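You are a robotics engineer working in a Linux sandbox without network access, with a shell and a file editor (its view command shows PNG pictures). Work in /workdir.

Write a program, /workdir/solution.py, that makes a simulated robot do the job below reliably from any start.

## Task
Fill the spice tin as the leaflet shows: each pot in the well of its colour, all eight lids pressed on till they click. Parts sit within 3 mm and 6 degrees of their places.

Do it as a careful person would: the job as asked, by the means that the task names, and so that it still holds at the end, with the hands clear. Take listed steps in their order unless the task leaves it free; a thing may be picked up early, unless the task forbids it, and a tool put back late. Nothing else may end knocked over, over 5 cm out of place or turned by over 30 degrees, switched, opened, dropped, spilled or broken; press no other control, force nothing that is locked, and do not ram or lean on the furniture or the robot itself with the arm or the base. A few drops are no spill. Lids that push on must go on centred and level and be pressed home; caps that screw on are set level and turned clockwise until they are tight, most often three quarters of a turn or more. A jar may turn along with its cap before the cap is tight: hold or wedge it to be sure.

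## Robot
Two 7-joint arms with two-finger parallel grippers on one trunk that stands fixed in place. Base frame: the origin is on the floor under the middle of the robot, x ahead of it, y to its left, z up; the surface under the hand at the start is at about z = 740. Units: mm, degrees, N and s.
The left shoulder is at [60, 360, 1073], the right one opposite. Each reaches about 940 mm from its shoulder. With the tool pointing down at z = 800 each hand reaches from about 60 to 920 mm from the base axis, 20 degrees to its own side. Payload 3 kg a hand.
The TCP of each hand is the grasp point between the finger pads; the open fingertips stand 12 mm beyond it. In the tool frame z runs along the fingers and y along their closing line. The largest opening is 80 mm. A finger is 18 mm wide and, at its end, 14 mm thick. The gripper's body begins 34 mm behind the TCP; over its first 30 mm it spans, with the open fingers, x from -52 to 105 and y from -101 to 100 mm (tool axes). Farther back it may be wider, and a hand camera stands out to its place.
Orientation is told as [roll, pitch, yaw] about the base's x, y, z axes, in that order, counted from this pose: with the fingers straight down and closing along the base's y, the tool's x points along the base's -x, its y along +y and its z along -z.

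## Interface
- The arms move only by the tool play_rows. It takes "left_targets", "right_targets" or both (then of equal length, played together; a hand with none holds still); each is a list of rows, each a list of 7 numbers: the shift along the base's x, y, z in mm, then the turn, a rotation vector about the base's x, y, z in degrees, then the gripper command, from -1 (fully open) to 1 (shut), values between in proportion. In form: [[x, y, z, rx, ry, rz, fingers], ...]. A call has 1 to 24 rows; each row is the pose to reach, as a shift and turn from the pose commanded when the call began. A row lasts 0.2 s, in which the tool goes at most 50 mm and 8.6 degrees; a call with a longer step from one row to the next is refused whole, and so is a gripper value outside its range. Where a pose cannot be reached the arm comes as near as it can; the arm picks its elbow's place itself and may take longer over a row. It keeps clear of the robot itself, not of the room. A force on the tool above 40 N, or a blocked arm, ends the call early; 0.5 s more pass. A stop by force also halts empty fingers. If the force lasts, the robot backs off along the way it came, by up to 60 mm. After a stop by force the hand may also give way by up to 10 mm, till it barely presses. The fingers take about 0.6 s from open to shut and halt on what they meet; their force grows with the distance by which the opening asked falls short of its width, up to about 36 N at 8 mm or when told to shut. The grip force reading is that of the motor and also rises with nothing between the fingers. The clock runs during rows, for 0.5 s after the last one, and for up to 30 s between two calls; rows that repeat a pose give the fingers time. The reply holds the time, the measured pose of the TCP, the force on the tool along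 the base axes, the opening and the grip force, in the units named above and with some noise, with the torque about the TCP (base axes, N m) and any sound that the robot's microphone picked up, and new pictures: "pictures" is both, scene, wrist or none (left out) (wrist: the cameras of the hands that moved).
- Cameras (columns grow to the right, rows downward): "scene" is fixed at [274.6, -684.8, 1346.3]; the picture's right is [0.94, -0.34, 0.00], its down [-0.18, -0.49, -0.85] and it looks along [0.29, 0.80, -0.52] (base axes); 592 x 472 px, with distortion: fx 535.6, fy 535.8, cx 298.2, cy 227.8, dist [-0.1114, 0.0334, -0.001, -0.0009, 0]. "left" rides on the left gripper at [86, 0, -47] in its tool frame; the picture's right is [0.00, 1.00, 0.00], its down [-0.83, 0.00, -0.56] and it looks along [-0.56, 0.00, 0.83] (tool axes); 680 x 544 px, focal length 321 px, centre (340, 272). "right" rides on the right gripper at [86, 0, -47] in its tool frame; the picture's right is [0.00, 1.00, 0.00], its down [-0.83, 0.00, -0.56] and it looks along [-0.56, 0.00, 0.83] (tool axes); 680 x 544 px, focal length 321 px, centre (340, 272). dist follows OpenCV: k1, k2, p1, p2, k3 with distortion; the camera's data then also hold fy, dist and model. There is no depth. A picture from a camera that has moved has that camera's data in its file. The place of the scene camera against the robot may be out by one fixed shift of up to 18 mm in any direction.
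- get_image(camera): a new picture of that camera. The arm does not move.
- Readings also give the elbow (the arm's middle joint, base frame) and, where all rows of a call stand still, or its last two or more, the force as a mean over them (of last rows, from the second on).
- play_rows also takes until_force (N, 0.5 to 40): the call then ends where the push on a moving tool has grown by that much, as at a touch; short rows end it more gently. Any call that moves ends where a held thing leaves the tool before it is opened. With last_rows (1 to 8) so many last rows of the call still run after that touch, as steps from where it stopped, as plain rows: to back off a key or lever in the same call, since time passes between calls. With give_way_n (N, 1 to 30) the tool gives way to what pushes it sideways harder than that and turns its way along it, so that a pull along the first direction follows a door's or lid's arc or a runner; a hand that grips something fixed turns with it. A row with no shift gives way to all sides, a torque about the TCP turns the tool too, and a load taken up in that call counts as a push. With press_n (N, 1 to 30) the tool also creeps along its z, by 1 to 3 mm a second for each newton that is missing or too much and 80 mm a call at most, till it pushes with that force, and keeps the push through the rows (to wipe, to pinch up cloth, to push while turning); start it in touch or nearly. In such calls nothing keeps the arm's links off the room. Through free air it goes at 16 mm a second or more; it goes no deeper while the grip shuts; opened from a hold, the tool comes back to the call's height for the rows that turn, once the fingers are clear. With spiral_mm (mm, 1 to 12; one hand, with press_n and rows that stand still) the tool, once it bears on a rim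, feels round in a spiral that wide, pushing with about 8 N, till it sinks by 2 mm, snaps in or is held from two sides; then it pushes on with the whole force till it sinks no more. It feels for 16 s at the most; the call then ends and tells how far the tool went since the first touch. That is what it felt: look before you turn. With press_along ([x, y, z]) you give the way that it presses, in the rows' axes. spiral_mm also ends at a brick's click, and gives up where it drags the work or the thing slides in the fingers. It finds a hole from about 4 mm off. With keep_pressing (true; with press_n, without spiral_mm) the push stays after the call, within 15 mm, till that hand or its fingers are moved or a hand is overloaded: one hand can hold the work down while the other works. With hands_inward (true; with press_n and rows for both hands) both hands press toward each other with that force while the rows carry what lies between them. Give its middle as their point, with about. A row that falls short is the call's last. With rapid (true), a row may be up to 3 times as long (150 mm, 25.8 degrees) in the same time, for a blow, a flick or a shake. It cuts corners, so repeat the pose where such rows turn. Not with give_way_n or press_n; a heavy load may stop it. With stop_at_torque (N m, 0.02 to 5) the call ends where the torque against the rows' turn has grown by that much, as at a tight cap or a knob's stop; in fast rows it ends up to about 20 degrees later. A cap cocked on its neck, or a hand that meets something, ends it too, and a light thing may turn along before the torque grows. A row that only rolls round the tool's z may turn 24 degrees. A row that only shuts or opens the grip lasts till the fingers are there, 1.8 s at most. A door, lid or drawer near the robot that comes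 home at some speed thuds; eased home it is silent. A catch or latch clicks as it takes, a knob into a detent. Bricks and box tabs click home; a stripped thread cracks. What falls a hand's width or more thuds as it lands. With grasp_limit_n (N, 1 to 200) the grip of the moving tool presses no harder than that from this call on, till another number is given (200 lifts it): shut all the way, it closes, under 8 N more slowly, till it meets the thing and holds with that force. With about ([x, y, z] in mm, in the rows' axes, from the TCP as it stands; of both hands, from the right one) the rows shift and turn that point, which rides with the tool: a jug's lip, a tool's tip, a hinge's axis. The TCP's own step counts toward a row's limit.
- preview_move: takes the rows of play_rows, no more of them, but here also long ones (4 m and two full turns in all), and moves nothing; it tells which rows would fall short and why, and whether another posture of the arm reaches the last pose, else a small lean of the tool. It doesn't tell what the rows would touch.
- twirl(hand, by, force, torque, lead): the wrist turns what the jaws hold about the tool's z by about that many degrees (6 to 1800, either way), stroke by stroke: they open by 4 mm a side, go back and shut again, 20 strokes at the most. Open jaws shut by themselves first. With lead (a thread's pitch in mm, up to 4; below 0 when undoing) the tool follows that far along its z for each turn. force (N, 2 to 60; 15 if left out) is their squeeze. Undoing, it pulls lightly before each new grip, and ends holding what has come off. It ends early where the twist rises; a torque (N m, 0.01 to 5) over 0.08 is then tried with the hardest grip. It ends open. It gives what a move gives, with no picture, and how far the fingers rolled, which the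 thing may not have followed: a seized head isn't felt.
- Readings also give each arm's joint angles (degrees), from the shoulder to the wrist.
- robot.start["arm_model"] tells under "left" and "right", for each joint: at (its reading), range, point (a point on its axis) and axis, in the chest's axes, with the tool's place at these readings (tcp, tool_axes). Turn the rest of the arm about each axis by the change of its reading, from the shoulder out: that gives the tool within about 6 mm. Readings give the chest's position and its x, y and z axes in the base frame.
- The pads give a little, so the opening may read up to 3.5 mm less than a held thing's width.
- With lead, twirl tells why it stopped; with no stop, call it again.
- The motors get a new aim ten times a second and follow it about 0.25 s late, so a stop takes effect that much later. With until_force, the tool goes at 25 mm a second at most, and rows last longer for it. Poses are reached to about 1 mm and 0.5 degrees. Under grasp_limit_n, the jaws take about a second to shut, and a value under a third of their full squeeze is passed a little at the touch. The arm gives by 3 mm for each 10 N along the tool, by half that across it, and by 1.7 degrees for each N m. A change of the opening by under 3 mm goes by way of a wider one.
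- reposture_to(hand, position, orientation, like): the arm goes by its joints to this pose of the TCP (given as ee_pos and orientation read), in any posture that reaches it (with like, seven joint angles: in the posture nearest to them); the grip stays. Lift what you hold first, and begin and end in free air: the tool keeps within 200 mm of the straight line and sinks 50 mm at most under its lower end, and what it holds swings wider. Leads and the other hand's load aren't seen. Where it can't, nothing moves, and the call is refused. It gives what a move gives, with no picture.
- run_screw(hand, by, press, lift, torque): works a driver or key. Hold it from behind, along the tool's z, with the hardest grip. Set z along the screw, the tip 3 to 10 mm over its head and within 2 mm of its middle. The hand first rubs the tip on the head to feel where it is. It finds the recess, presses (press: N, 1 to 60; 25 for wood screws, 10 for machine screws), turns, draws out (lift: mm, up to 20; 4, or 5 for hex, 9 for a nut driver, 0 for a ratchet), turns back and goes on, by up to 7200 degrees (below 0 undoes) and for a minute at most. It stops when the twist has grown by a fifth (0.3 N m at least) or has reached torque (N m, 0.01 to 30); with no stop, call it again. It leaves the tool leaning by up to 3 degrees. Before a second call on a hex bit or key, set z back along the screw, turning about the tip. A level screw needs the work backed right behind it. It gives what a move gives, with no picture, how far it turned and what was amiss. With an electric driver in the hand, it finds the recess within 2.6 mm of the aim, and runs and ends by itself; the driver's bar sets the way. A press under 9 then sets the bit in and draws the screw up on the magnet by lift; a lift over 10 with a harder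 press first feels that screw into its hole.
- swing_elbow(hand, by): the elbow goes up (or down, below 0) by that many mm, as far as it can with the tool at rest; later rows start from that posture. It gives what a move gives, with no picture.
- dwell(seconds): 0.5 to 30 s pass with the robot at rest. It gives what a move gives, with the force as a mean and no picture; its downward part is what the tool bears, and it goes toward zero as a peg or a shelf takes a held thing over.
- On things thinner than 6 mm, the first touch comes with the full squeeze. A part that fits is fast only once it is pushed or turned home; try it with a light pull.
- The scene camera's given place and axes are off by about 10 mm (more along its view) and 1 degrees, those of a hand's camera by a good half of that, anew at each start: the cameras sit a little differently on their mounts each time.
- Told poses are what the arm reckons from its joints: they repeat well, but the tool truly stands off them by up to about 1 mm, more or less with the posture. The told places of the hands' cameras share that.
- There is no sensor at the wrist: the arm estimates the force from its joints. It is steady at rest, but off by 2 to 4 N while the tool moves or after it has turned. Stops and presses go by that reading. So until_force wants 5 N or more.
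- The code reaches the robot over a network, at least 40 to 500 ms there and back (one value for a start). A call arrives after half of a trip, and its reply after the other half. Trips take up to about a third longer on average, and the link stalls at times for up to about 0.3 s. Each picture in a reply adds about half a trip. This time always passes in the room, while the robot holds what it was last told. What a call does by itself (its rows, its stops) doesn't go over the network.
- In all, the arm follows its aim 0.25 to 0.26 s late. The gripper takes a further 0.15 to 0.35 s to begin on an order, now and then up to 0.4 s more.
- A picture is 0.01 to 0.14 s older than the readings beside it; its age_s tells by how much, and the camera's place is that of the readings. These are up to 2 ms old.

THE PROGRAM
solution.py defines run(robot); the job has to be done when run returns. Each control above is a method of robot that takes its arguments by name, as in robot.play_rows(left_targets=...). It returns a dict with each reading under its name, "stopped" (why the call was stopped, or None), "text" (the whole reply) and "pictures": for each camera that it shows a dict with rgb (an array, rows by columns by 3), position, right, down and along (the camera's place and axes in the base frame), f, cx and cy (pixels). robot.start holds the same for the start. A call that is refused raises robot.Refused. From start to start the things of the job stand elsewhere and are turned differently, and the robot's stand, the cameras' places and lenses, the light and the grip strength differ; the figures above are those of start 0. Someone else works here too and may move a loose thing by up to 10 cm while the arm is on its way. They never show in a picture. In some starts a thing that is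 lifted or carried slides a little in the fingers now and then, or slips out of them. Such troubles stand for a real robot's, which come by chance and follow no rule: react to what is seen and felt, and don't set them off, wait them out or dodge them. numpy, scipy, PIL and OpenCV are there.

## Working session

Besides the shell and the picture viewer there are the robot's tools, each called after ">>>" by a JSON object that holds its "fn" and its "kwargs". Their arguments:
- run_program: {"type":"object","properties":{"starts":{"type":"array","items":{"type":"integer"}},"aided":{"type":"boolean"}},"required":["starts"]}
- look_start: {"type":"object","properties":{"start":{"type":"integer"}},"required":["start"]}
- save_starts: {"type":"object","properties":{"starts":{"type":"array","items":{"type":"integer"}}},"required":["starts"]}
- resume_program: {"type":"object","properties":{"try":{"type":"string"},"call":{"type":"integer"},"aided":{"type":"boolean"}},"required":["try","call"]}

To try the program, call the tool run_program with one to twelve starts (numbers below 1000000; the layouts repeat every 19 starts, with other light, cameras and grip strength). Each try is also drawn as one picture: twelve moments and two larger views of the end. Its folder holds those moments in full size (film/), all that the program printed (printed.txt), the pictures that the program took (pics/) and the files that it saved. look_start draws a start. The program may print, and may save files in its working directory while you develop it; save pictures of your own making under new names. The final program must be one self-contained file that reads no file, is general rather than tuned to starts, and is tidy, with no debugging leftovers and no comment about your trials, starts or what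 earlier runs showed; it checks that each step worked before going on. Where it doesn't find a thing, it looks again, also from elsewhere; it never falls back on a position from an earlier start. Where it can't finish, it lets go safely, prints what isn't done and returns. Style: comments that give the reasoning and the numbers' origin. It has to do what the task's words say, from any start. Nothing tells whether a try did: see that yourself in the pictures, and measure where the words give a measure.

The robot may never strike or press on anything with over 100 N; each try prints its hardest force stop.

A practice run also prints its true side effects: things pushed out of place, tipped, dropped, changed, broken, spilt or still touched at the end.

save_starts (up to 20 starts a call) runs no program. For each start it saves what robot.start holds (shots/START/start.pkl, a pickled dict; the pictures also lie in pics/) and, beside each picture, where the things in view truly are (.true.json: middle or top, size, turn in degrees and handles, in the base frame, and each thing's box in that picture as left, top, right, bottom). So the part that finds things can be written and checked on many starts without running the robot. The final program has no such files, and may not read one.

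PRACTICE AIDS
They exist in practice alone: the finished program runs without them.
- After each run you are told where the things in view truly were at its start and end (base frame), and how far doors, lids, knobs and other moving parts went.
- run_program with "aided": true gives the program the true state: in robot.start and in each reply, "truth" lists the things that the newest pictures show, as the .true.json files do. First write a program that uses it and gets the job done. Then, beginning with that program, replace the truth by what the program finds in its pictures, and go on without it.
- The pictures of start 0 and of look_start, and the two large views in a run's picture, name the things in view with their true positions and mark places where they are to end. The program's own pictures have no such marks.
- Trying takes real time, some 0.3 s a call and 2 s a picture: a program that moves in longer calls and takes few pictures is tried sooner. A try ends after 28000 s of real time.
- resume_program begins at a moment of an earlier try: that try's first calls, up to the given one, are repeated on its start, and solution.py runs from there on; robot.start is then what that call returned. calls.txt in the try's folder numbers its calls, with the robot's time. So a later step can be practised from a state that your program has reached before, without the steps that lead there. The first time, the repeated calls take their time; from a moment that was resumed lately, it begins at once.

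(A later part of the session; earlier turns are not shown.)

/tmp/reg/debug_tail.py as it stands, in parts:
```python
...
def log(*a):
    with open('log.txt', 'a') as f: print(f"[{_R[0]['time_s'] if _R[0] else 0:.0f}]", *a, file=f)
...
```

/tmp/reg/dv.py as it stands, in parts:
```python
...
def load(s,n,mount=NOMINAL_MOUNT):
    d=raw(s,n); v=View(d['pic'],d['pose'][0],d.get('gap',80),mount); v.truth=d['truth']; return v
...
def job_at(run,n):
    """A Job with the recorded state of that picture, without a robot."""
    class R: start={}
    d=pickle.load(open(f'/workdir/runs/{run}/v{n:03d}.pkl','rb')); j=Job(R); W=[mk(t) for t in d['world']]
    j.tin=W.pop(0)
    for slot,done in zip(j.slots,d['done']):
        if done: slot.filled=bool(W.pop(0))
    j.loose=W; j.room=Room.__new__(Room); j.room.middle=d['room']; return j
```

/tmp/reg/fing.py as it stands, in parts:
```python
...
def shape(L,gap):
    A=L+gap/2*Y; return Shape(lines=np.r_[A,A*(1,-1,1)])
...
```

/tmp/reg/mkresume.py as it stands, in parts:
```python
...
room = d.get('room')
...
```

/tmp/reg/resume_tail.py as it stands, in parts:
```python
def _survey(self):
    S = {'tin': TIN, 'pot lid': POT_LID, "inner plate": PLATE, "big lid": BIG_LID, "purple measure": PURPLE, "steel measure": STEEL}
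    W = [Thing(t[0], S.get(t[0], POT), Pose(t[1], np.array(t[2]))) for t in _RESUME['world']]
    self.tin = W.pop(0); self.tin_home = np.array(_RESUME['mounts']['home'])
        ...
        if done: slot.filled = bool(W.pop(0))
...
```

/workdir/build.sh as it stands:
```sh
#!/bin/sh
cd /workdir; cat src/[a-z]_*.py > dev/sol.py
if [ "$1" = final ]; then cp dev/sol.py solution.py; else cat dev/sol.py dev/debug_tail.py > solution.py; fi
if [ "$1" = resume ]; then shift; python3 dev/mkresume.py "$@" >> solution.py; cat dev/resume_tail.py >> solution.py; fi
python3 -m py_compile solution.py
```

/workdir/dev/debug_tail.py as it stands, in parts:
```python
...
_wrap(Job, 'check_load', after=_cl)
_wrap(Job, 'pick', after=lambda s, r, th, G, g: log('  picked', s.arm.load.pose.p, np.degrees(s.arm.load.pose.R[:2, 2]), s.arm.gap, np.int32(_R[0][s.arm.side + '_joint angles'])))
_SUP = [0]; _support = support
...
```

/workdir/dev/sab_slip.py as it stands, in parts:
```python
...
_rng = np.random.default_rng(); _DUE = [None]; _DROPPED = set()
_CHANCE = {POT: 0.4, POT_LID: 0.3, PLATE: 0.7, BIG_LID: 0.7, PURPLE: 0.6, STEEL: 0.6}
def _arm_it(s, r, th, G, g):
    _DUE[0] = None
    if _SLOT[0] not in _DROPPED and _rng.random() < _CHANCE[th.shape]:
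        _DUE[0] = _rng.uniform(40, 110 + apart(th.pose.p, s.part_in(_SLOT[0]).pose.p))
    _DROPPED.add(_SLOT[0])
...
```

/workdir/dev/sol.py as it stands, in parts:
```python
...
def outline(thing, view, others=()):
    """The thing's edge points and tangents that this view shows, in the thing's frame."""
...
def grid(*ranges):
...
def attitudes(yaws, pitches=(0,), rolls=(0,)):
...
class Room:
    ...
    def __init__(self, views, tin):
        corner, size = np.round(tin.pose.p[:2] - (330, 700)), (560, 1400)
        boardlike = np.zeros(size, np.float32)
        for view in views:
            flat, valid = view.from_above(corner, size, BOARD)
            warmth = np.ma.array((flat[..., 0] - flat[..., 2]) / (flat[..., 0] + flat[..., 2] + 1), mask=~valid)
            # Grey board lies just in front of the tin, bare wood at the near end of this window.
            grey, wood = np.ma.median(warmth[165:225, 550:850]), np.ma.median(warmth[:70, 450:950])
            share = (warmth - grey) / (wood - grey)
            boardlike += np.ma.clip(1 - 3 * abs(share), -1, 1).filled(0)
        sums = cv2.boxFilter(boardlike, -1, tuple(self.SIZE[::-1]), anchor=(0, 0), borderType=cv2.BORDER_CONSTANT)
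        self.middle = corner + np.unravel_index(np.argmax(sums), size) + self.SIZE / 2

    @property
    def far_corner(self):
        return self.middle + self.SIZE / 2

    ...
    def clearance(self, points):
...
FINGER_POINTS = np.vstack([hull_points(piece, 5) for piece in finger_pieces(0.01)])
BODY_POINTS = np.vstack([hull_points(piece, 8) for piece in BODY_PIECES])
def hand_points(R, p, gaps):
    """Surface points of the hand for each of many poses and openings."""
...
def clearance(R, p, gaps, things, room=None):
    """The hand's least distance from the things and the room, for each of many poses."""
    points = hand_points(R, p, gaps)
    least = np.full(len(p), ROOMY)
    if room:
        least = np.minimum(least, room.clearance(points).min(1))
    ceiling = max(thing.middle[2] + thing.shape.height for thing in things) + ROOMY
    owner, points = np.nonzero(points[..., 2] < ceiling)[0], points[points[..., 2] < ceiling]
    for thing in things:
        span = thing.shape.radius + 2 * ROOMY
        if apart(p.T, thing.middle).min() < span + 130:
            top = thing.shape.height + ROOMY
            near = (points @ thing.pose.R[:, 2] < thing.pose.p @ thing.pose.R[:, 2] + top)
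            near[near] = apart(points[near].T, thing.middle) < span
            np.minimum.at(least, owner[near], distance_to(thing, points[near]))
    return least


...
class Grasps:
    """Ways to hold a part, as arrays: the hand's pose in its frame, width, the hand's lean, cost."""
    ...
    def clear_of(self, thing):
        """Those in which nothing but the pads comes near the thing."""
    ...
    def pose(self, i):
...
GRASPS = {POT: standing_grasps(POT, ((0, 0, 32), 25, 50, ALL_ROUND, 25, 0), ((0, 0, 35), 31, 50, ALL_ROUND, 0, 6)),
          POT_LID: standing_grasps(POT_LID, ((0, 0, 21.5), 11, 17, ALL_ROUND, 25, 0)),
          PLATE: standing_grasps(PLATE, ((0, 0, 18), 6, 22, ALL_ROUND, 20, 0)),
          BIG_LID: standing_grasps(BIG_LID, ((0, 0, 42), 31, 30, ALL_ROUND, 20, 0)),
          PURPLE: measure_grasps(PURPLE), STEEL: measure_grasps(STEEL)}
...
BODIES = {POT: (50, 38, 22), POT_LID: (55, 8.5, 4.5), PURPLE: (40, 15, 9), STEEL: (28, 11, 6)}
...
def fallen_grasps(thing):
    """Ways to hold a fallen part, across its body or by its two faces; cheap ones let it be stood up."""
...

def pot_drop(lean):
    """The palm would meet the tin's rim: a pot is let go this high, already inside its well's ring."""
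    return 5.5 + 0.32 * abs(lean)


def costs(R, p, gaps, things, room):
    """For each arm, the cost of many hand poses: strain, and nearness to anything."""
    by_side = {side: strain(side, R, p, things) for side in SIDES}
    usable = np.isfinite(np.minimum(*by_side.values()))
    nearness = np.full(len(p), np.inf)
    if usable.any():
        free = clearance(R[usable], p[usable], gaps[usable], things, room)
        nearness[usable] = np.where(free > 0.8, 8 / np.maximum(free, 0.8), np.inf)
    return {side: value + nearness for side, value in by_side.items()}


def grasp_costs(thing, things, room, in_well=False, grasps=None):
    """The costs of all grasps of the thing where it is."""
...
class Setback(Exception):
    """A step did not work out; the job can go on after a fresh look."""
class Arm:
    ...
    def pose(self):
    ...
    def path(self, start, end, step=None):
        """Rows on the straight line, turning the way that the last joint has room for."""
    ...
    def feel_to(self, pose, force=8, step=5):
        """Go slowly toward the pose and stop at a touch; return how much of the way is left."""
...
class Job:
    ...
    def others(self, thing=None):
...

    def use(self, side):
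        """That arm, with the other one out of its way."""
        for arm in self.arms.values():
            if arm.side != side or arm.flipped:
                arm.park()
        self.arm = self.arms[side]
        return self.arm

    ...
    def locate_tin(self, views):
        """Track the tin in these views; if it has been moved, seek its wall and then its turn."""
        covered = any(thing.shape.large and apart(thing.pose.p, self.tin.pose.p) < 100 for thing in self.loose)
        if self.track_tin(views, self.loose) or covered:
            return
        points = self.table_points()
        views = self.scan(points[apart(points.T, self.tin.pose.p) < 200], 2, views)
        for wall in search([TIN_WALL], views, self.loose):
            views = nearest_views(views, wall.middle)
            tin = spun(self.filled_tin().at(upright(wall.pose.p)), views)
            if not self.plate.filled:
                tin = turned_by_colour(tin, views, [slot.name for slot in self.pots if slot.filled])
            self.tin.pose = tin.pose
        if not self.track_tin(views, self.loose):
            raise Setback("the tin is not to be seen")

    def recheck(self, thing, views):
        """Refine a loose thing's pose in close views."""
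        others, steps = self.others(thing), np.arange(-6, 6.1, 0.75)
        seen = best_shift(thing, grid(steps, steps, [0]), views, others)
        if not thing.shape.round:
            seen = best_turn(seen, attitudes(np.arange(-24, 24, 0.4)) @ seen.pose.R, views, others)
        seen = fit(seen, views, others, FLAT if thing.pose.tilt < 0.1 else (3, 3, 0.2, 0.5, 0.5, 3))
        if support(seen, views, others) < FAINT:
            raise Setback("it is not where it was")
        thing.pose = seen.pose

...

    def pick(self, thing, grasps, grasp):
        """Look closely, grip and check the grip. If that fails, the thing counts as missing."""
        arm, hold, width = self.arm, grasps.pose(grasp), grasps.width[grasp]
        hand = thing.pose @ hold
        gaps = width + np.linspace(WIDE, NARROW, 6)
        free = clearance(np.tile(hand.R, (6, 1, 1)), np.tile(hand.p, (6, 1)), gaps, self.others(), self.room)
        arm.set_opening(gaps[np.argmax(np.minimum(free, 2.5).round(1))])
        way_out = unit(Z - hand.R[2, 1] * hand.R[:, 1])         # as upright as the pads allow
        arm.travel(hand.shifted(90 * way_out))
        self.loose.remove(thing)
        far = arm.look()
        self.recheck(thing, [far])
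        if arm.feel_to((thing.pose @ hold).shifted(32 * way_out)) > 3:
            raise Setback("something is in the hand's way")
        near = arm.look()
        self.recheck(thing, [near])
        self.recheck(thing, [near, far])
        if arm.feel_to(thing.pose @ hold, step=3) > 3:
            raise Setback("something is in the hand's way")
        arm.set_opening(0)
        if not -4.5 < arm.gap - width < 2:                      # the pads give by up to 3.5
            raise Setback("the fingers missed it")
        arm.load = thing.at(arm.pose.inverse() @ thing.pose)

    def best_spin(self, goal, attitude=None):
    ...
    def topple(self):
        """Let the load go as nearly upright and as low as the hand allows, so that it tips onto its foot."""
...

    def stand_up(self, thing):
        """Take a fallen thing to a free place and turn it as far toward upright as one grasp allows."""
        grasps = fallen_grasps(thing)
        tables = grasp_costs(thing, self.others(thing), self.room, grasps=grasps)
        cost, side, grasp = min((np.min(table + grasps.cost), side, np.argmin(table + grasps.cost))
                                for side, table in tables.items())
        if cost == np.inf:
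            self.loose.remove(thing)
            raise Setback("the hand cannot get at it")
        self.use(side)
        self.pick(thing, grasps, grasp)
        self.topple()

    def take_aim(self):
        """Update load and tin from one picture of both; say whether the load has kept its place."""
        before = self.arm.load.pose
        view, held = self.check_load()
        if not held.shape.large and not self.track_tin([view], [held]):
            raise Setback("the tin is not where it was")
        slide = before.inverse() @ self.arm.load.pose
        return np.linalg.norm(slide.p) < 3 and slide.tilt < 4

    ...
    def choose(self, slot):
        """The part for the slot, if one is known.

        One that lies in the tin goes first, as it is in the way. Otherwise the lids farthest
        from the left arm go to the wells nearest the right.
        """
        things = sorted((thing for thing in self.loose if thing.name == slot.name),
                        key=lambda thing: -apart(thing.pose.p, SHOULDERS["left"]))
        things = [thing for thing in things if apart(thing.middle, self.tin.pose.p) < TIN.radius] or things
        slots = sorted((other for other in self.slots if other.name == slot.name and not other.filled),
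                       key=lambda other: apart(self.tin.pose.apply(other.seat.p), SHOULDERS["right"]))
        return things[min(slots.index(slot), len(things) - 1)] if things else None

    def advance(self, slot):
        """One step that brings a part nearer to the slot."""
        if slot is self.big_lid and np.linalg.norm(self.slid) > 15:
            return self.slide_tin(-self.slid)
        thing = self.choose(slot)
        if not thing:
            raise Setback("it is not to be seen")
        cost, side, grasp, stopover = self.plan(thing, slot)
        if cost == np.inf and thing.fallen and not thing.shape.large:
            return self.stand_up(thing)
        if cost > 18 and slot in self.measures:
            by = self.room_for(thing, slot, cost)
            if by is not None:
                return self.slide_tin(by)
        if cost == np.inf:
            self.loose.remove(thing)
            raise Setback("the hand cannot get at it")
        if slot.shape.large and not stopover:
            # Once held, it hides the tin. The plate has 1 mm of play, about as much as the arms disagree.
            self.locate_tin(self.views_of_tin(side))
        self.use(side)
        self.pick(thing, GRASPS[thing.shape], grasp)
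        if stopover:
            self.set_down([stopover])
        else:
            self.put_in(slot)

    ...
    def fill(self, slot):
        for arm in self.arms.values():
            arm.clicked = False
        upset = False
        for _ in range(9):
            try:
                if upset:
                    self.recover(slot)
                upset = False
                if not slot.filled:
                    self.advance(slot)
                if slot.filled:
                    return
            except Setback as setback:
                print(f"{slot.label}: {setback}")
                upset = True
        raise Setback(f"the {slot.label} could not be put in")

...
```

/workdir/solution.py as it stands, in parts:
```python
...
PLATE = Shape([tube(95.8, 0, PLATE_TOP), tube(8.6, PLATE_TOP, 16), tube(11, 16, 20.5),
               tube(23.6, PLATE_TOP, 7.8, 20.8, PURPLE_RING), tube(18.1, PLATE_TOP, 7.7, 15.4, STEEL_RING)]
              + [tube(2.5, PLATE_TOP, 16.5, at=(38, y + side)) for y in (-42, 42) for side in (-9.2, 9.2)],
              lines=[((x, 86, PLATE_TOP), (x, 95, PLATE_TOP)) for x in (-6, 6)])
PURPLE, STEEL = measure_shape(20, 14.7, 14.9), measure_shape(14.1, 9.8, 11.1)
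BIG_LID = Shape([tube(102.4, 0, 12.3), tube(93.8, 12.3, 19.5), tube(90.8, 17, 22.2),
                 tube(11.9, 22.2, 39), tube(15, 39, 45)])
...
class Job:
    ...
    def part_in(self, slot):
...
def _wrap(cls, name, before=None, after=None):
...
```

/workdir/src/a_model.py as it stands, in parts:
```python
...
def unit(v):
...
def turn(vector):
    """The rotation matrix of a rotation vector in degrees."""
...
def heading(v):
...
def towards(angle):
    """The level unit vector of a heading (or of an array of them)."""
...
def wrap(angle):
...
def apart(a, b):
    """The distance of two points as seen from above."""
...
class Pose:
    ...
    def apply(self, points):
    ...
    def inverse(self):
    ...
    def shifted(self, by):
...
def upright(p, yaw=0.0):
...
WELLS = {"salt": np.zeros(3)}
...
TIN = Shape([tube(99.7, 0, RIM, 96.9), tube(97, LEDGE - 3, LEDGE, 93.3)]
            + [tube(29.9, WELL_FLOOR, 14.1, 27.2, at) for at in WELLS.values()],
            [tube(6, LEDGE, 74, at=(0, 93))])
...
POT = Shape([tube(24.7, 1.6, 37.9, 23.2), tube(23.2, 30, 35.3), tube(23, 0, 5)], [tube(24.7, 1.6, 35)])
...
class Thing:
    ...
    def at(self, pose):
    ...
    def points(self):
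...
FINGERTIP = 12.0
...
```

View /tmp/a.png

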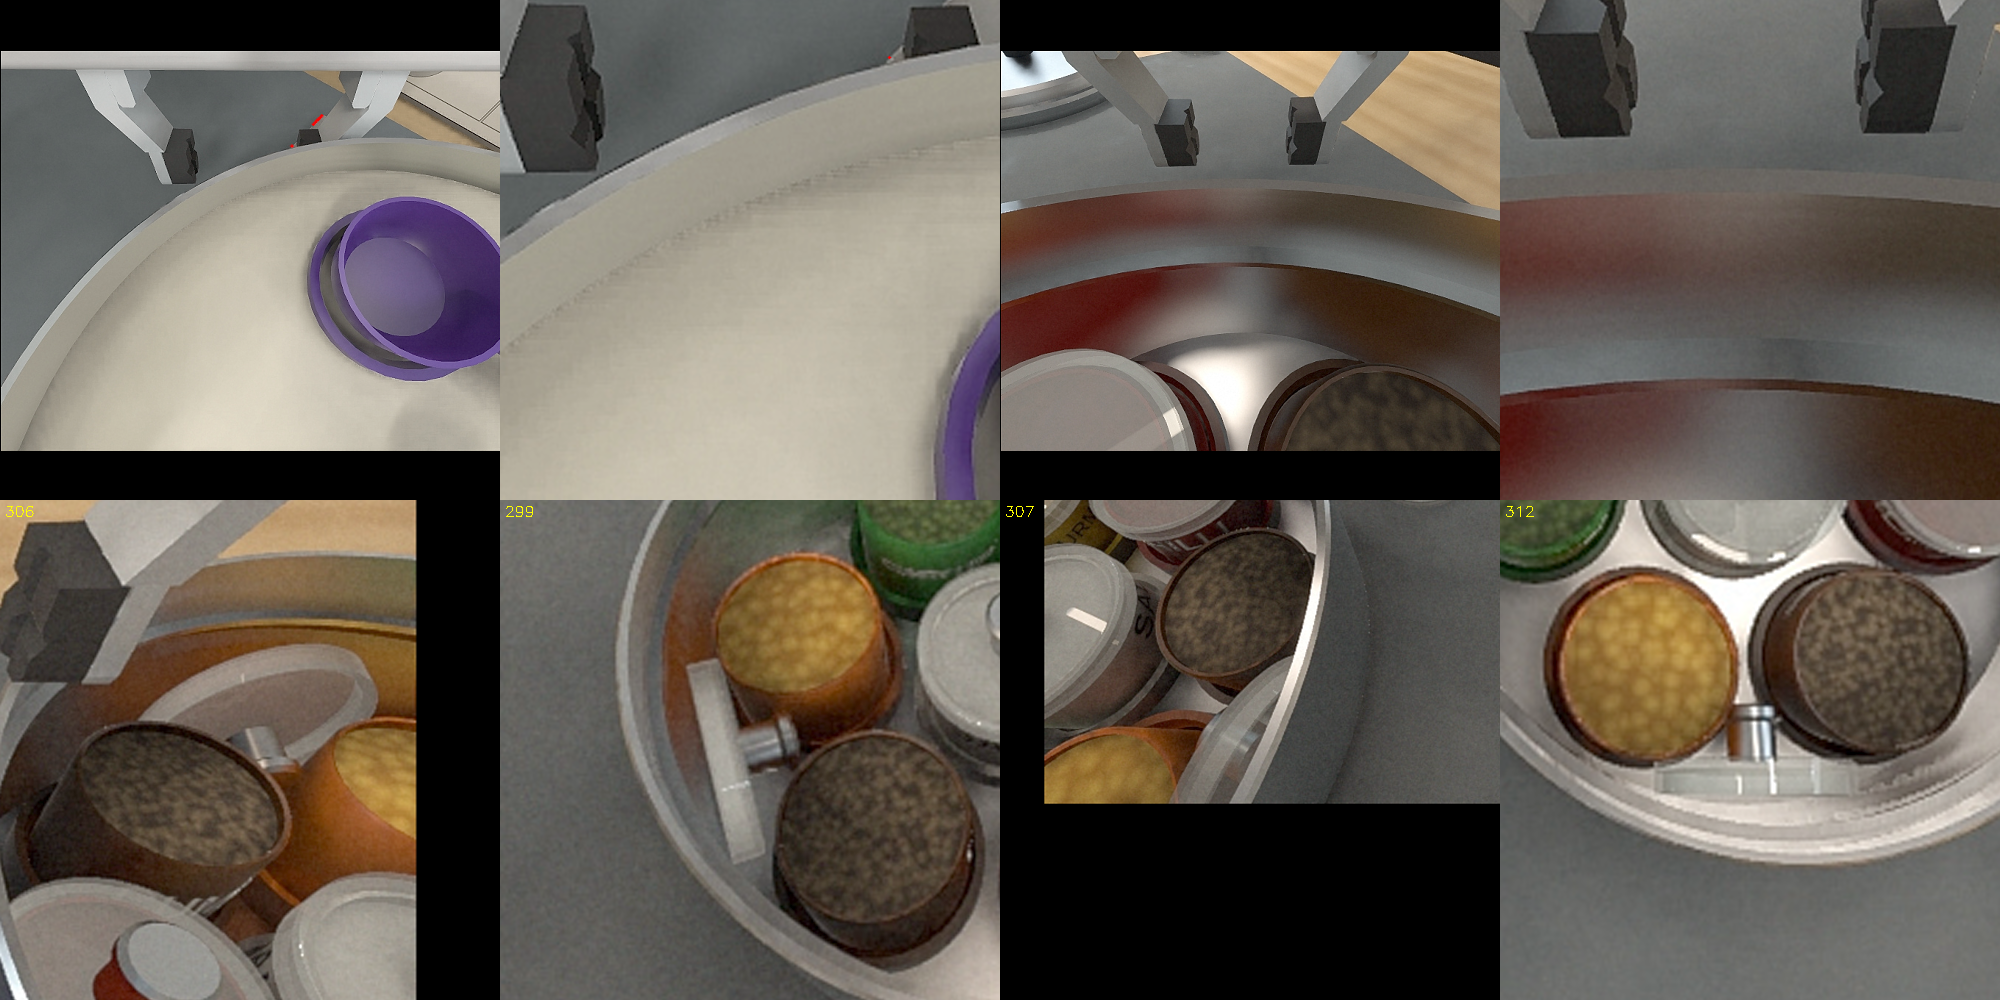

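```bash
cd /workdir && grep -E "  new|PLAN" runs/023_start131/log.txt | tail -2 | cut -c1-150; cat > dev/tg.py <<'E'
from dv import *
import time
print(len(FINGER_POINTS),len(BODY_POINTS),len(GRASPS[POT].p))
rng=np.random.default_rng(0)
def case(kind,j):
    while True:
        a=rng.uniform(0,360); r=rng.uniform(45,76); c=j.tin.pose.p+r*towards(a)
        if kind=='stand': pose=upright(c+14.1*Z)
        elif kind=='tilt':
            w=j.tin.pose.apply(list(WELLS.values())[rng.integers(1,7)]); d=towards(rng.uniform(0,360)); t=rng.uniform(10,22)
            R=turn(t*np.cross(d,Z)); pose=Pose(w+d*(2+(t-10)*1.6)+(4+24*np.sin(np.radians(t)))*Z,R)
        elif kind=='well': pose=upright(j.tin.pose.apply(list(WELLS.values())[rng.integers(0,7)])+4*Z+2*towards(a))
        else: R=turn(rng.uniform(0,360)*Z)@turn(90*Y); pose=Pose(c+38.5*Z-19*R[:,2],R)
        th=Thing('salt',POT,pose)
        if apart(th.points.T,j.tin.pose.p).max()<96.9: return th
j=job_at('023_start134',21); j.loose=[t for t in j.loose if t.name!='salt']
for kind in sys.argv[1:]:
    out=[]; t0=time.time()
    for i in range(24):
        th=case(kind,j); G=fallen_grasps(th) if th.fallen else GRASPS[POT]
        tb=grasp_costs(th,j.others(),j.room,grasps=G); c=min((t+G.cost).min() for t in tb.values())
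        rel=abs(wrap(2*(heading(th.pose.R[:,2])-heading(th.middle-j.tin.pose.p))))/2
        out.append((apart(th.middle,j.tin.pose.p),rel*th.fallen,c))
    print(kind,f'{time.time()-t0:.0f}s',' '.join(f'{r:.0f}/{a:.0f}:{c:.0f}' for r,a,c in sorted(out)))
E
python3 dev/tg.py stand tilt well lie
```

```text
[1067]   new [('cumin', '[694.5 255.9 777.8] y69.9 t68.3')] missing []
[1067] PLAN cumin pot [694.5 255.9 777.8] y69.9 t68.3 cost inf left lean -25.0 w 50.0 
644 2267 1080
stand 13s 45/0:1 46/0:1 46/0:1 47/0:1 49/0:1 50/0:1 50/0:1 52/0:1 53/0:1 55/0:1 55/0:1 55/0:1 56/0:1 57/0:1 57/0:1 58/0:1 62/0:1 64/0:2 65/0:2 65/0:2 67/0:3 68/0:3 70/0:4 71/0:inf
tilt 13s 53/0:4 53/0:13 54/0:5 55/0:inf 55/0:inf 57/0:inf 62/0:5 62/0:inf 63/0:inf 63/0:inf 64/0:inf 64/0:inf 64/0:11 64/0:inf 65/0:inf 65/0:inf 66/0:inf 66/0:inf 66/0:inf 66/0:inf 67/0:inf 67/0:7 68/0:inf 69/0:inf
well 14s 2/0:8 2/0:8 2/0:8 2/0:8 2/0:8 2/0:8 62/0:8 62/0:8 62/0:8 62/0:8 62/0:8 63/0:8 63/0:8 63/0:8 63/0:8 63/0:10 64/0:10 64/0:10 64/0:9 65/0:13 66/0:10 66/0:10 66/0:10 66/0:inf
lie 13s 45/58:17 46/46:19 47/28:30 48/73:17 48/61:18 49/55:16 49/53:20 50/55:17 51/83:22 52/24:17 54/13:17 55/40:18 55/29:36 57/7:18 57/30:inf 58/19:inf 60/51:inf 62/70:30 63/44:inf 63/68:32 64/57:inf 70/12:inf 70/7:21 71/13:inf
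```

```bash
cd /workdir && python3 - <<'E'
import sys; sys.path.insert(0,'dev'); from ed import *
sub(P,"def pot_drop(lean):",'''def rough_grasps(thing, tin):
    """Upright grips, at any turn, near the middle of a part that lies too cramped for a proper one."""
    diameter, height, _ = BODIES[thing.shape]
    radii, angles, levels = grid(np.linspace(0, diameter / 2, 9), range(0, 360, 6), np.linspace(0, height, 13)).T
    body = thing.pose.apply(radii[:, None] * towards(angles) + np.outer(levels, Z))
    middle, rows = body.mean(0), []
    for R in attitudes(heading(middle - tin.pose.p) + np.arange(0, 360, 7.5)):
        x, y, z = ((body - middle) @ R).T
        for aside, rise in itertools.product(range(-12, 13, 4), range(8, 23, 2)):
            between = y[(abs(x - aside) < 11) & (z > rise - FINGERTIP - 2)]
            if len(between):
                hold = thing.pose.inverse() @ Pose(middle + R @ (aside, (between.min() + between.max()) / 2, rise), R)
                rows.append((hold.R, hold.p, np.ptp(between), 0, abs(aside) / 3 + (rise / 6) ** 2 + np.ptp(y) / 3))
    return Grasps(rows).clear_of(thing)


def lined_up(load, gap):
    """The load once the squeeze has turned its faces, or else its flanks, flat against the pads."""
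    diameter, height, _ = BODIES[load.shape]
    axis, middle = load.pose.R[:, 2], load.pose.apply(height / 2 * Z)
    goal = unit(axis * (Y if gap < (diameter + height) / 2 else X + Z))
    swing = turn(np.degrees(np.arccos(min(axis @ goal, 1))) * unit(np.cross(axis, goal)))
    return load.at(Pose(middle * (X + Z), swing) @ load.pose.shifted(-middle))


def pot_drop(lean):''')
sub(P,'''    points = hand_points(R, p, gaps)
    least''','''    if len(p) > 200:                    # in batches, to spare memory
        return np.concatenate([clearance(R[i:i + 200], p[i:i + 200], gaps[i:i + 200], things, room)
                               for i in range(0, len(p), 200)])
    points = hand_points(R, p, gaps)
    least''')
sub(P,'''strain, and nearness to anything."""''','''strain, nearness to anything, and past trouble."""''')
sub(P,'''    return {side: value + nearness for''','''    for snag in room.snags:             # so that a retry goes about it otherwise; this trace is that of 25 degrees
        nearness += 3 * ((apart(p.T, snag.p) < 15) & ((R * snag.R).sum((1, 2)) > 2.8))
    return {side: value + nearness for''')
sub(F,'''+ self.SIZE / 2

    @property
    def far_corner''','''+ self.SIZE / 2
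        self.snags = []                 # the hand's poses at which something has gone wrong

    @property
    def far_corner''')
sub('dev/dv.py',"j.room.middle=d['room'];","j.room.middle=d['room']; j.room.snags=[];")
sub(J,'''                upset = True
''','''                self.room.snags.append(self.arm.pose)
                upset = True
''')
sub(J,'''in close views."""
        others, steps = self.others(thing), np.arange(-6, 6.1, 0.75)
''','''in close views, unless it is hidden from them."""
        others, steps = self.others(thing), np.arange(-6, 6.1, 0.75)
        if sum(len(outline(thing, view, others)[0]) for view in views) < 55:
            return
''')
sub(J,"def pick(self, thing, grasps, grasp):","def pick(self, thing, grasps, grasp, slack=4.5):")
sub(J,'''        if not -4.5 < arm.gap - width < 2:                      # the pads give by up to 3.5
            raise Setback("the fingers missed it")
        arm.load = thing.at(arm.pose.inverse() @ thing.pose)
''','''        if not max(width - slack, 2) < arm.gap < width + 2:     # the pads give by up to 3.5
            raise Setback("the fingers missed it")
        arm.load = thing.at(arm.pose.inverse() @ thing.pose)
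        if grasps is not GRASPS[thing.shape]:
            arm.load = lined_up(arm.load, arm.gap)
        if self.in_tin(thing) and not thing.shape.large:
            self.clear_the_ledge()

    def clear_the_ledge(self):
        """Draw the load away from the tin's wall, or it would lift the tin by the ledge (93.3 inside)."""
        outward = (self.arm.pose.apply(self.arm.load.points) - self.tin.pose.p) * (1, 1, 0)
        farthest = max(outward, key=np.linalg.norm)
        if np.linalg.norm(farthest) > 92:
            self.arm.feel_to(self.arm.pose.shifted(4 * Z - 6 * unit(farthest)), step=2)
''')
sub(J,'''    def use(self, side):''','''    def in_tin(self, thing):
        return apart(thing.middle, self.tin.pose.p) < TIN.radius

    def use(self, side):''')
sub(J,"if apart(thing.middle, self.tin.pose.p) < TIN.radius] or things","if self.in_tin(thing)] or things")
sub(J,"thing.shape.large and apart(thing.pose.p, self.tin.pose.p) < 100 for","thing.shape.large and self.in_tin(thing) for")
between(J,"    def stand_up","    def take_aim",'''    def stand_up(self, thing):
        """Take a fallen or cramped thing to a free place and turn it as far toward upright as one grasp allows."""
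        choices = [(fallen_grasps(thing), 4.5)] if thing.fallen else []
        for grasps, slack in (*choices, (rough_grasps(thing, self.tin), 30)):
            tables = grasp_costs(thing, self.others(thing), self.room, grasps=grasps)
            cost, side, grasp = min((np.min(table + grasps.cost), side, np.argmin(table + grasps.cost))
                                    for side, table in tables.items())
            if cost < np.inf:
                self.use(side)
                self.pick(thing, grasps, grasp, slack)
                return self.topple()
        self.loose.remove(thing)
        raise Setback("the hand cannot get at it")

''')
sub(J,"if cost == np.inf and thing.fallen and not thing.shape.large:","if cost == np.inf and (thing.fallen or thing.shape.round) and not thing.shape.large:")
sub('dev/sab_slip.py',"def _arm_it(s, r, th, G, g):","def _arm_it(s, r, th, G, g, *a):")
sub(D,"after=lambda s, r, th, G, g: log('  picked',","after=lambda s, r, th, G, g, *a: log('  picked', *a,")
sub('dev/tg.py',"        rel=","        if c==np.inf: G=rough_grasps(th,j.tin); tb=grasp_costs(th,j.others(),j.room,grasps=G); c=-min((t+G.cost).min() for t in tb.values())\n        rel=")
E
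./build.sh; python3 dev/tg.py stand tilt well lie
```

```text
644 2267 1080
stand 13s 45/0:1 46/0:1 46/0:1 47/0:1 49/0:1 50/0:1 50/0:1 52/0:1 53/0:1 55/0:1 55/0:1 55/0:1 56/0:1 57/0:1 57/0:1 58/0:1 62/0:1 64/0:2 65/0:2 65/0:2 67/0:3 68/0:3 70/0:4 71/0:-28
tilt 42s 53/0:4 53/0:13 54/0:5 55/0:-29 55/0:-29 57/0:-29 62/0:5 62/0:-31 63/0:-31 63/0:-32 64/0:-32 64/0:-32 64/0:11 64/0:-32 65/0:-33 65/0:-31 66/0:-32 66/0:-32 66/0:-32 66/0:-32 67/0:-33 67/0:7 68/0:-32 69/0:-32
well 14s 2/0:8 2/0:8 2/0:8 2/0:8 2/0:8 2/0:8 62/0:8 62/0:8 62/0:8 62/0:8 62/0:8 63/0:8 63/0:8 63/0:8 63/0:8 63/0:10 64/0:10 64/0:10 64/0:9 65/0:13 66/0:10 66/0:10 66/0:10 66/0:-36
lie 24s 45/58:17 46/46:19 47/28:30 48/73:17 48/61:18 49/55:16 49/53:20 50/55:17 51/83:22 52/24:17 54/13:17 55/40:18 55/29:36 57/7:18 57/30:-25 58/19:-24 60/51:-25 62/70:30 63/44:-26 63/68:32 64/57:-25 70/12:-26 70/7:21 71/13:-27
```

```bash
cd /workdir && for r in runs/0[01]*_* runs/020_*; do if [ -f $r/log.txt ] && ! grep -q "DROP" $r/log.txt; then grep -H -A1 "SETBACK.*slipped" $r/log.txt | grep RECOVER | cut -c6-210; fi; done; ls -d runs/0[01]*_*/log.txt runs/020_*/log.txt | wc -l; grep -h "  load" runs/01[5-9]*/log.txt runs/020*/log.txt | wc -l
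```

```text
015_start43/log.txt-[169] !! RECOVER mustard pot [490.1 100.  877.5] y-26.7 t4.1 0.0 ['stopped in row 9 (left hand): the held thing left the tool; the commanded pose is now the measured one']
015_start48/log.txt-[358] !! RECOVER chilli pot [676.   72.8 878. ] y-69.1 t4.7 0.0 ['stopped in row 12 (left hand): the held thing left the tool; the commanded pose is now the measured one']
015_start49/log.txt-[887] !! RECOVER big lid [ 700.  -174.6  831.6] y15.9 t0.3 0.0 ['stopped in row 13 (right hand): the held thing left the tool; the commanded pose is now the measured one']
015_start51/log.txt-[609] !! RECOVER inner plate [721.1 408.9 866.4] y33.3 t0.4 0.0 ['stopped in row 9 (left hand): the held thing left the tool; the commanded pose is now the measured one']
017_start48/log.txt-[216] !! RECOVER turmeric pot [539.3 406.7 878.2] y6.5 t5.0 0.0 ['stopped in row 7 (left hand): the held thing left the tool; the commanded pose is now the measured one']
017_start48/log.txt-[1189] !! RECOVER big lid [742.5  79.4 903.5] y-22.6 t0.5 0.0 ['stopped in row 12 (left hand): the held thing left the tool; the commanded pose is now the measured one']
017_start52/log.txt-[313] !! RECOVER curry leaf pot [ 591.1 -144.9  877.2] y20.1 t0.2 0.0 ['stopped in row 12 (right hand): the held thing left the tool; the commanded pose is now the measured one']
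018_start48/log.txt-[1146] !! RECOVER steel measure [571.6  72.3 872.1] y-137.6 t0.2 0.0 ['heard: thud', 'stopped in row 12 (left hand): the held thing left the tool; the commanded pose is now the measured
020_start76/log.txt-[780] !! RECOVER steel measure [601.6 193.6 863. ] y32.1 t14.8 0.0 ['heard: thud', 'stopped in row 7 (left hand): the held thing left the tool; the commanded pose is now the measured on
020_start78/log.txt-[218] !! RECOVER mustard pot [441.9 140.1 876.4] y-27.6 t5.1 0.0 ['stopped in row 7 (left hand): the held thing left the tool; the commanded pose is now the measured one']
020_start79/log.txt-[161] !! RECOVER salt pot [601.1 383.5 877.6] y3.9 t0.4 0.0 ['stopped in row 8 (left hand): the held thing left the tool; the commanded pose is now the measured one']
020_start79/log.txt-[451] !! RECOVER dal pot [613.1 208.3 878.3] y-18.3 t0.5 0.0 ['stopped in row 11 (left hand): the held thing left the tool; the commanded pose is now the measured one']
020_start85/log.txt-[794] !! RECOVER steel measure [597.7 169.  861.8] y28.5 t15.1 0.0 ['stopped in row 7 (left hand): the held thing left the tool; the commanded pose is now the measured one']
39
809
```

```bash
cd /workdir && cat > dev/sab_tin.py <<'E'
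_CHANCE.update({POT: 0.7, PLATE: 1, BIG_LID: 1, PURPLE: 0, STEEL: 0})
def _near_tin(s, r, th, G, g, *a):
    if _DUE[0] is not None and th.shape is POT: _DUE[0] = 85 + apart(th.pose.p, s.part_in(_SLOT[0]).pose.p) - _rng.uniform(0, 90)
_wrap(Job, 'pick', after=_near_tin)
_fill3 = Job.fill
Job.fill = lambda self, slot: _fill3(self, slot) if slot.shape in (POT, PLATE, BIG_LID) else None
E
./build.sh; cat dev/sab_slip.py dev/sab_tin.py >> solution.py
```

```text
(no output)
```

>>> {"fn": "run_program", "kwargs": {"starts": [136,137,138,139,140,141], "aided": true}}

```text
start 136: the program ran to its end; ended at 392 s after 191 calls; force stops 0; side effects: none; picture: runs/024_start136/film.png
truly, at the start (base frame, mm): round spice tin middle [685.0, 80.0, 790.0], turned -90.0 degrees; salt pot middle [589.0, 427.0, 771.0], turned 51.0 degrees; chilli pot middle [453.0, -156.0, 759.0], turned -26.0 degrees; turmeric pot middle [512.0, 173.0, 771.0], turned 68.0 degrees; mustard pot middle [435.0, 171.0, 759.0], turned 70.0 degrees; curry leaf pot middle [543.0, -120.0, 771.0], turned 37.0 degrees; dal pot middle [595.0, 324.0, 771.0], turned -33.0 degrees; cumin pot middle [505.0, -44.0, 771.0], turned -3.0 degrees; small steel measure middle [781.0, 285.0, 757.0], turned -60.0 degrees; purple measure middle [729.0, -72.0, 759.0], turned 0.0 degrees; notched inner plate middle [765.0, 469.0, 762.0], turned 76.0 degrees; pot lid middle [517.0, 314.0, 764.0], turned -90.0 degrees; pot lid middle [505.0, 72.0, 764.0], turned 36.0 degrees; pot lid middle [431.0, 385.0, 752.0], turned 14.0 degrees; pot lid middle [430.0, 251.0, 752.0], turned -69.0 degrees; pot lid middle [423.0, -241.0, 752.0], turned -114.0 degrees
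truly, at the end (base frame, mm): round spice tin middle [685.0, 80.0, 790.0], turned -90.0 degrees; salt pot middle [686.0, 80.0, 775.0], turned 22.0 degrees; chilli pot middle [453.0, -156.0, 759.0], turned -26.0 degrees; turmeric pot middle [739.0, 48.0, 781.0], turned 66.0 degrees; mustard pot middle [435.0, 171.0, 759.0], turned 70.0 degrees; curry leaf pot middle [543.0, -120.0, 771.0], turned 37.0 degrees; dal pot middle [595.0, 324.0, 771.0], turned -33.0 degrees; cumin pot middle [505.0, -44.0, 771.0], turned -3.0 degrees; purple measure middle [729.0, -72.0, 759.0], turned 0.0 degrees; notched inner plate middle [765.0, 469.0, 762.0], turned 76.0 degrees; pot lid middle [517.0, 314.0, 764.0], turned -90.0 degrees; pot lid middle [505.0, 72.0, 764.0], turned 36.0 degrees; pot lid middle [431.0, 385.0, 752.0], turned 14.0 degrees; pot lid middle [430.0, 251.0, 752.0], turned -69.0 degrees; pot lid middle [423.0, -241.0, 752.0], turned -114.0 degrees; pot lid middle [427.0, -74.0, 752.0], turned 30.0 degrees
turmeric pot: it slipped out of the fingers
turmeric pot: it is not where it was
turmeric pot: it is not where it was
turmeric pot: it is not where it was
turmeric pot: it is not where it was
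turmeric pot: it is not where it was
turmeric pot: it is not where it was
turmeric pot: it is not where it was
turmeric pot: it is not where it was
Stopped: the turmeric pot could not be put in.
Not done: chilli pot, turmeric pot, mustard pot, curry leaf pot, dal pot, cumin pot, salt pot's lid, chilli pot's lid, turmeric pot's lid, mustard pot's lid, curry leaf pot's lid, dal pot's lid, cumin pot's lid, inner plate, purple measure, steel measure, big lid

start 137: the program ran to its end; ended at 2111 s after 1062 calls; force stops 0; side effects: none; picture: runs/024_start137/film.png
truly, at the start (base frame, mm): round spice tin middle [679.0, 142.0, 790.0], turned -90.0 degrees; salt pot middle [562.0, 523.0, 771.0], turned -109.0 degrees; chilli pot middle [426.0, -35.0, 759.0], turned 1.0 degrees; turmeric pot middle [453.0, 50.0, 759.0], turned 143.0 degrees; mustard pot middle [450.0, 501.0, 759.0], turned 103.0 degrees; curry leaf pot middle [560.0, -44.0, 771.0], turned -144.0 degrees; dal pot middle [526.0, 342.0, 771.0], turned 157.0 degrees; cumin pot middle [555.0, -343.0, 759.0], turned 156.0 degrees; small steel measure middle [699.0, 283.0, 757.0], turned -3.0 degrees; purple measure middle [678.0, 2.0, 759.0], turned 178.0 degrees; notched inner plate middle [734.0, 500.0, 762.0], turned -12.0 degrees; pot lid middle [428.0, 366.0, 752.0], turned -55.0 degrees; pot lid middle [434.0, 139.0, 752.0], turned -121.0 degrees; pot lid middle [419.0, 263.0, 752.0], turned 154.0 degrees; pot lid middle [427.0, -184.0, 752.0], turned 53.0 degrees; pot lid middle [522.0, 192.0, 764.0], turned 108.0 degrees
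truly, at the end (base frame, mm): round spice tin middle [678.0, 141.0, 790.0], turned -89.0 degrees; small steel measure middle [703.0, 282.0, 757.0], turned -2.0 degrees; purple measure middle [683.0, -2.0, 759.0], turned -173.0 degrees; pot lid middle [428.0, 366.0, 752.0], turned -55.0 degrees; pot lid middle [434.0, 139.0, 752.0], turned -121.0 degrees; pot lid middle [419.0, 263.0, 752.0], turned 154.0 degrees; pot lid middle [427.0, -184.0, 752.0], turned 53.0 degrees; pot lid middle [522.0, 192.0, 764.0], turned 108.0 degrees; pot lid middle [475.0, -301.0, 758.0], turned 79.0 degrees; pot lid middle [570.0, -252.0, 764.0], turned 89.0 degrees; big round lid middle [678.0, 141.0, 842.0], turned -43.0 degrees
salt pot: it slipped out of the fingers
turmeric pot: it slipped out of the fingers
curry leaf pot: it slipped out of the fingers
cumin pot: it slipped out of the fingers
dal pot: it slipped out of the fingers
inner plate: it slipped out of the fingers
big lid: it slipped out of the fingers
big lid: it is not where it was
Not done: salt pot's lid, chilli pot's lid, turmeric pot's lid, mustard pot's lid, curry leaf pot's lid, dal pot's lid, cumin pot's lid, purple measure, steel measure

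start 138: the program ran to its end; ended at 2484 s after 1080 calls; force stops 0; side effects: none; picture: runs/024_start138/film.png
truly, at the start (base frame, mm): round spice tin middle [685.0, 80.0, 790.0], turned -90.0 degrees; salt pot middle [506.0, 548.0, 759.0], turned 23.0 degrees; chilli pot middle [611.0, -65.0, 771.0], turned 5.0 degrees; turmeric pot middle [437.0, 170.0, 759.0], turned 179.0 degrees; mustard pot middle [445.0, 97.0, 759.0], turned -89.0 degrees; curry leaf pot middle [435.0, -316.0, 759.0], turned 83.0 degrees; dal pot middle [471.0, 452.0, 767.0], turned -134.0 degrees; cumin pot middle [433.0, -219.0, 759.0], turned -124.0 degrees; small steel measure middle [581.0, 342.0, 757.0], turned -173.0 degrees; purple measure middle [729.0, -72.0, 759.0], turned 0.0 degrees; notched inner plate middle [787.0, 461.0, 762.0], turned 133.0 degrees; pot lid middle [595.0, 247.0, 764.0], turned -90.0 degrees; pot lid middle [517.0, 158.0, 764.0], turned -90.0 degrees; pot lid middle [517.0, 80.0, 764.0], turned -90.0 degrees; pot lid middle [438.0, 282.0, 752.0], turned 83.0 degrees; pot lid middle [465.0, -15.0, 759.0], turned -51.0 degrees
truly, at the end (base frame, mm): round spice tin middle [685.0, 80.0, 790.0], turned -90.0 degrees; salt pot middle [686.0, 80.0, 775.0], turned -43.0 degrees; chilli pot middle [685.0, 17.0, 775.0], turned -13.0 degrees; turmeric pot middle [741.0, 47.0, 775.0], turned 172.0 degrees; mustard pot middle [741.0, 112.0, 775.0], turned -27.0 degrees; curry leaf pot middle [685.0, 143.0, 775.0], turned 42.0 degrees; dal pot middle [630.0, 112.0, 775.0], turned 90.0 degrees; cumin pot middle [629.0, 48.0, 775.0], turned 30.0 degrees; small steel measure middle [581.0, 342.0, 757.0], turned -173.0 degrees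; purple measure middle [729.0, -72.0, 759.0], turned 0.0 degrees; notched inner plate middle [735.0, 260.0, 800.0], turned 11.0 degrees; pot lid middle [595.0, 247.0, 764.0], turned -90.0 degrees; pot lid middle [517.0, 158.0, 764.0], turned -90.0 degrees; pot lid middle [517.0, 80.0, 764.0], turned -90.0 degrees; pot lid middle [438.0, 282.0, 752.0], turned 83.0 degrees; pot lid middle [465.0, -15.0, 759.0], turned -51.0 degrees
turmeric pot: it slipped out of the fingers
curry leaf pot: it slipped out of the fingers
chilli pot: it slipped out of the fingers
dal pot: it slipped out of the fingers
dal pot: it slipped out of the fingers
cumin pot: it slipped out of the fingers
inner plate: it slipped out of the fingers
inner plate: it is not to be seen
inner plate: the hand cannot get at it
inner plate: the hand cannot get at it
inner plate: the hand cannot get at it
inner plate: the hand cannot get at it
inner plate: it is not to be seen
inner plate: the hand cannot get at it
inner plate: the hand cannot get at it
Stopped: the inner plate could not be put in.
Not done: salt pot's lid, chilli pot's lid, turmeric pot's lid, mustard pot's lid, curry leaf pot's lid, dal pot's lid, cumin pot's lid, inner plate, purple measure, steel measure, big lid

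start 139: the program ran to its end; ended at 4326 s after 2186 calls; force stops 0; side effects: none; picture: runs/024_start139/film.png
truly, at the start (base frame, mm): round spice tin middle [735.0, 180.0, 790.0], turned -90.0 degrees; salt pot middle [644.0, 330.0, 771.0], turned -53.0 degrees; chilli pot middle [596.0, -104.0, 771.0], turned 20.0 degrees; turmeric pot middle [484.0, 546.0, 759.0], turned 138.0 degrees; mustard pot middle [556.0, 422.0, 771.0], turned 90.0 degrees; curry leaf pot middle [510.0, -128.0, 765.0], turned 166.0 degrees; dal pot middle [571.0, 633.0, 765.0], turned 77.0 degrees; cumin pot middle [484.0, 125.0, 759.0], turned 92.0 degrees; small steel measure middle [771.0, 361.0, 757.0], turned -4.0 degrees; purple measure middle [685.0, 11.0, 759.0], turned -174.0 degrees; notched inner plate middle [751.0, 518.0, 762.0], turned 97.0 degrees; pot lid middle [468.0, 364.0, 752.0], turned -73.0 degrees; pot lid middle [567.0, 258.0, 764.0], turned -90.0 degrees; pot lid middle [482.0, 248.0, 752.0], turned 43.0 degrees; pot lid middle [820.0, 34.0, 764.0], turned 88.0 degrees; pot lid middle [479.0, 13.0, 752.0], turned -81.0 degrees
truly, at the end (base frame, mm): round spice tin middle [735.0, 179.0, 790.0], turned -90.0 degrees; small steel measure middle [771.0, 363.0, 757.0], turned -2.0 degrees; purple measure middle [689.0, 28.0, 759.0], turned -165.0 degrees; pot lid middle [468.0, 364.0, 752.0], turned -73.0 degrees; pot lid middle [567.0, 258.0, 764.0], turned -90.0 degrees; pot lid middle [482.0, 248.0, 752.0], turned 43.0 degrees; pot lid middle [820.0, 34.0, 764.0], turned 88.0 degrees; pot lid middle [479.0, 13.0, 752.0], turned -81.0 degrees; pot lid middle [605.0, -300.0, 752.0], turned -163.0 degrees; pot lid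 middle [491.0, -238.0, 752.0], turned 91.0 degrees; big round lid middle [735.0, 179.0, 842.0], turned 75.0 degrees
salt pot: it slipped out of the fingers
salt pot: it slipped out of the fingers
salt pot: something is in the hand's way
salt pot: something is in the hand's way
salt pot: something is in the hand's way
mustard pot: it slipped out of the fingers
turmeric pot: it slipped out of the fingers
turmeric pot: the left arm fell short
curry leaf pot: it slipped out of the fingers
chilli pot: it slipped out of the fingers
dal pot: it slipped out of the fingers
cumin pot: it slipped out of the fingers
inner plate: it slipped out of the fingers
inner plate: it is not where it was
inner plate: it slipped out of the fingers
inner plate: it slipped out of the fingers
big lid: it slipped out of the fingers
Not done: salt pot's lid, chilli pot's lid, turmeric pot's lid, mustard pot's lid, curry leaf pot's lid, dal pot's lid, cumin pot's lid, purple measure, steel measure

start 140: the program ran to its end; ended at 3075 s after 1368 calls; force stops 0; side effects: none; picture: runs/024_start140/film.png
truly, at the start (base frame, mm): round spice tin middle [685.0, 180.0, 790.0], turned -90.0 degrees; salt pot middle [425.0, 322.0, 759.0], turned 125.0 degrees; chilli pot middle [520.0, 0.0, 771.0], turned -148.0 degrees; turmeric pot middle [427.0, 534.0, 759.0], turned -98.0 degrees; mustard pot middle [518.0, 522.0, 771.0], turned 6.0 degrees; curry leaf pot middle [624.0, 20.0, 771.0], turned -151.0 degrees; dal pot middle [504.0, 376.0, 771.0], turned 112.0 degrees; cumin pot middle [424.0, 114.0, 759.0], turned -124.0 degrees; small steel measure middle [763.0, 406.0, 757.0], turned -131.0 degrees; purple measure middle [729.0, 28.0, 759.0], turned 0.0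 degrees; notched inner plate middle [726.0, 583.0, 762.0], turned 12.0 degrees; pot lid middle [425.0, 452.0, 752.0], turned -164.0 degrees; pot lid middle [422.0, -67.0, 752.0], turned 28.0 degrees; pot lid middle [444.0, 209.0, 752.0], turned 148.0 degrees; pot lid middle [536.0, -140.0, 764.0], turned 142.0 degrees; pot lid middle [433.0, 25.0, 752.0], turned -76.0 degrees
truly, at the end (base frame, mm): round spice tin middle [685.0, 180.0, 790.0], turned -90.0 degrees; small steel measure middle [762.0, 406.0, 757.0], turned -131.0 degrees; purple measure middle [729.0, 28.0, 759.0], turned 0.0 degrees; pot lid middle [425.0, 452.0, 752.0], turned -164.0 degrees; pot lid middle [422.0, -67.0, 752.0], turned 28.0 degrees; pot lid middle [444.0, 209.0, 752.0], turned 148.0 degrees; pot lid middle [536.0, -140.0, 764.0], turned 142.0 degrees; pot lid middle [433.0, 25.0, 752.0], turned -76.0 degrees; pot lid middle [430.0, -206.0, 752.0], turned 7.0 degrees; pot lid middle [535.0, -313.0, 752.0], turned -6.0 degrees; big round lid middle [685.0, 180.0, 842.0], turned -38.0 degrees
turmeric pot: it slipped out of the fingers
turmeric pot: the left arm fell short
mustard pot: it slipped out of the fingers
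chilli pot: it slipped out of the fingers
curry leaf pot: it slipped out of the fingers
cumin pot: it slipped out of the fingers
dal pot: it slipped out of the fingers
inner plate: it slipped out of the fingers
big lid: it slipped out of the fingers
big lid: it is not to be seen
big lid: it is not to be seen
big lid: it is not to be seen
Not done: salt pot's lid, chilli pot's lid, turmeric pot's lid, mustard pot's lid, curry leaf pot's lid, dal pot's lid, cumin pot's lid, purple measure, steel measure

start 141: the program ran to its end; ended at 1793 s after 919 calls; force stops 0; side effects: none; picture: runs/024_start141/film.png
truly, at the start (base frame, mm): round spice tin middle [722.0, -27.0, 790.0], turned -1.0 degrees; salt pot middle [482.0, 219.0, 759.0], turned 80.0 degrees; chilli pot middle [468.0, -223.0, 759.0], turned -129.0 degrees; turmeric pot middle [604.0, 167.0, 771.0], turned 2.0 degrees; mustard pot middle [572.0, 465.0, 759.0], turned -92.0 degrees; curry leaf pot middle [599.0, -190.0, 771.0], turned -61.0 degrees; dal pot middle [709.0, 147.0, 771.0], turned -98.0 degrees; cumin pot middle [587.0, -505.0, 759.0], turned -12.0 degrees; small steel measure middle [799.0, 194.0, 757.0], turned -48.0 degrees; purple measure middle [758.0, -179.0, 759.0], turned -168.0 degrees; notched inner plate middle [744.0, 408.0, 762.0], turned 150.0 degrees; pot lid middle [478.0, 311.0, 752.0], turned 168.0 degrees; pot lid middle [475.0, -30.0, 752.0], turned -2.0 degrees; pot lid middle [559.0, 48.0, 764.0], turned -172.0 degrees; pot lid middle [562.0, -35.0, 764.0], turned 121.0 degrees; pot lid middle [481.0, -129.0, 752.0], turned 146.0 degrees
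truly, at the end (base frame, mm): round spice tin middle [722.0, -27.0, 790.0], turned -1.0 degrees; small steel measure middle [799.0, 194.0, 757.0], turned -48.0 degrees; purple measure middle [758.0, -179.0, 759.0], turned -168.0 degrees; notched inner plate middle [722.0, -28.0, 824.0], turned -1.0 degrees; pot lid middle [478.0, 311.0, 752.0], turned 168.0 degrees; pot lid middle [475.0, -30.0, 752.0], turned -2.0 degrees; pot lid middle [559.0, 48.0, 764.0], turned -172.0 degrees; pot lid middle [562.0, -35.0, 764.0], turned 121.0 degrees; pot lid middle [481.0, -129.0, 752.0], turned 146.0 degrees; pot lid middle [541.0, -419.0, 764.0], turned -171.0 degrees; pot lid middle [643.0, -418.0, 764.0], turned -90.0 degrees; big round lid middle [722.0, -27.0, 842.0], turned -63.0 degrees
chilli pot: it slipped out of the fingers
cumin pot: it slipped out of the fingers
cumin pot: it is not to be seen
cumin pot: the hand cannot get at it
cumin pot: the hand cannot get at it
curry leaf pot: it slipped out of the fingers
inner plate: it slipped out of the fingers
big lid: it slipped out of the fingers
Not done: salt pot's lid, chilli pot's lid, turmeric pot's lid, mustard pot's lid, curry leaf pot's lid, dal pot's lid, cumin pot's lid, purple measure, steel measure
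```

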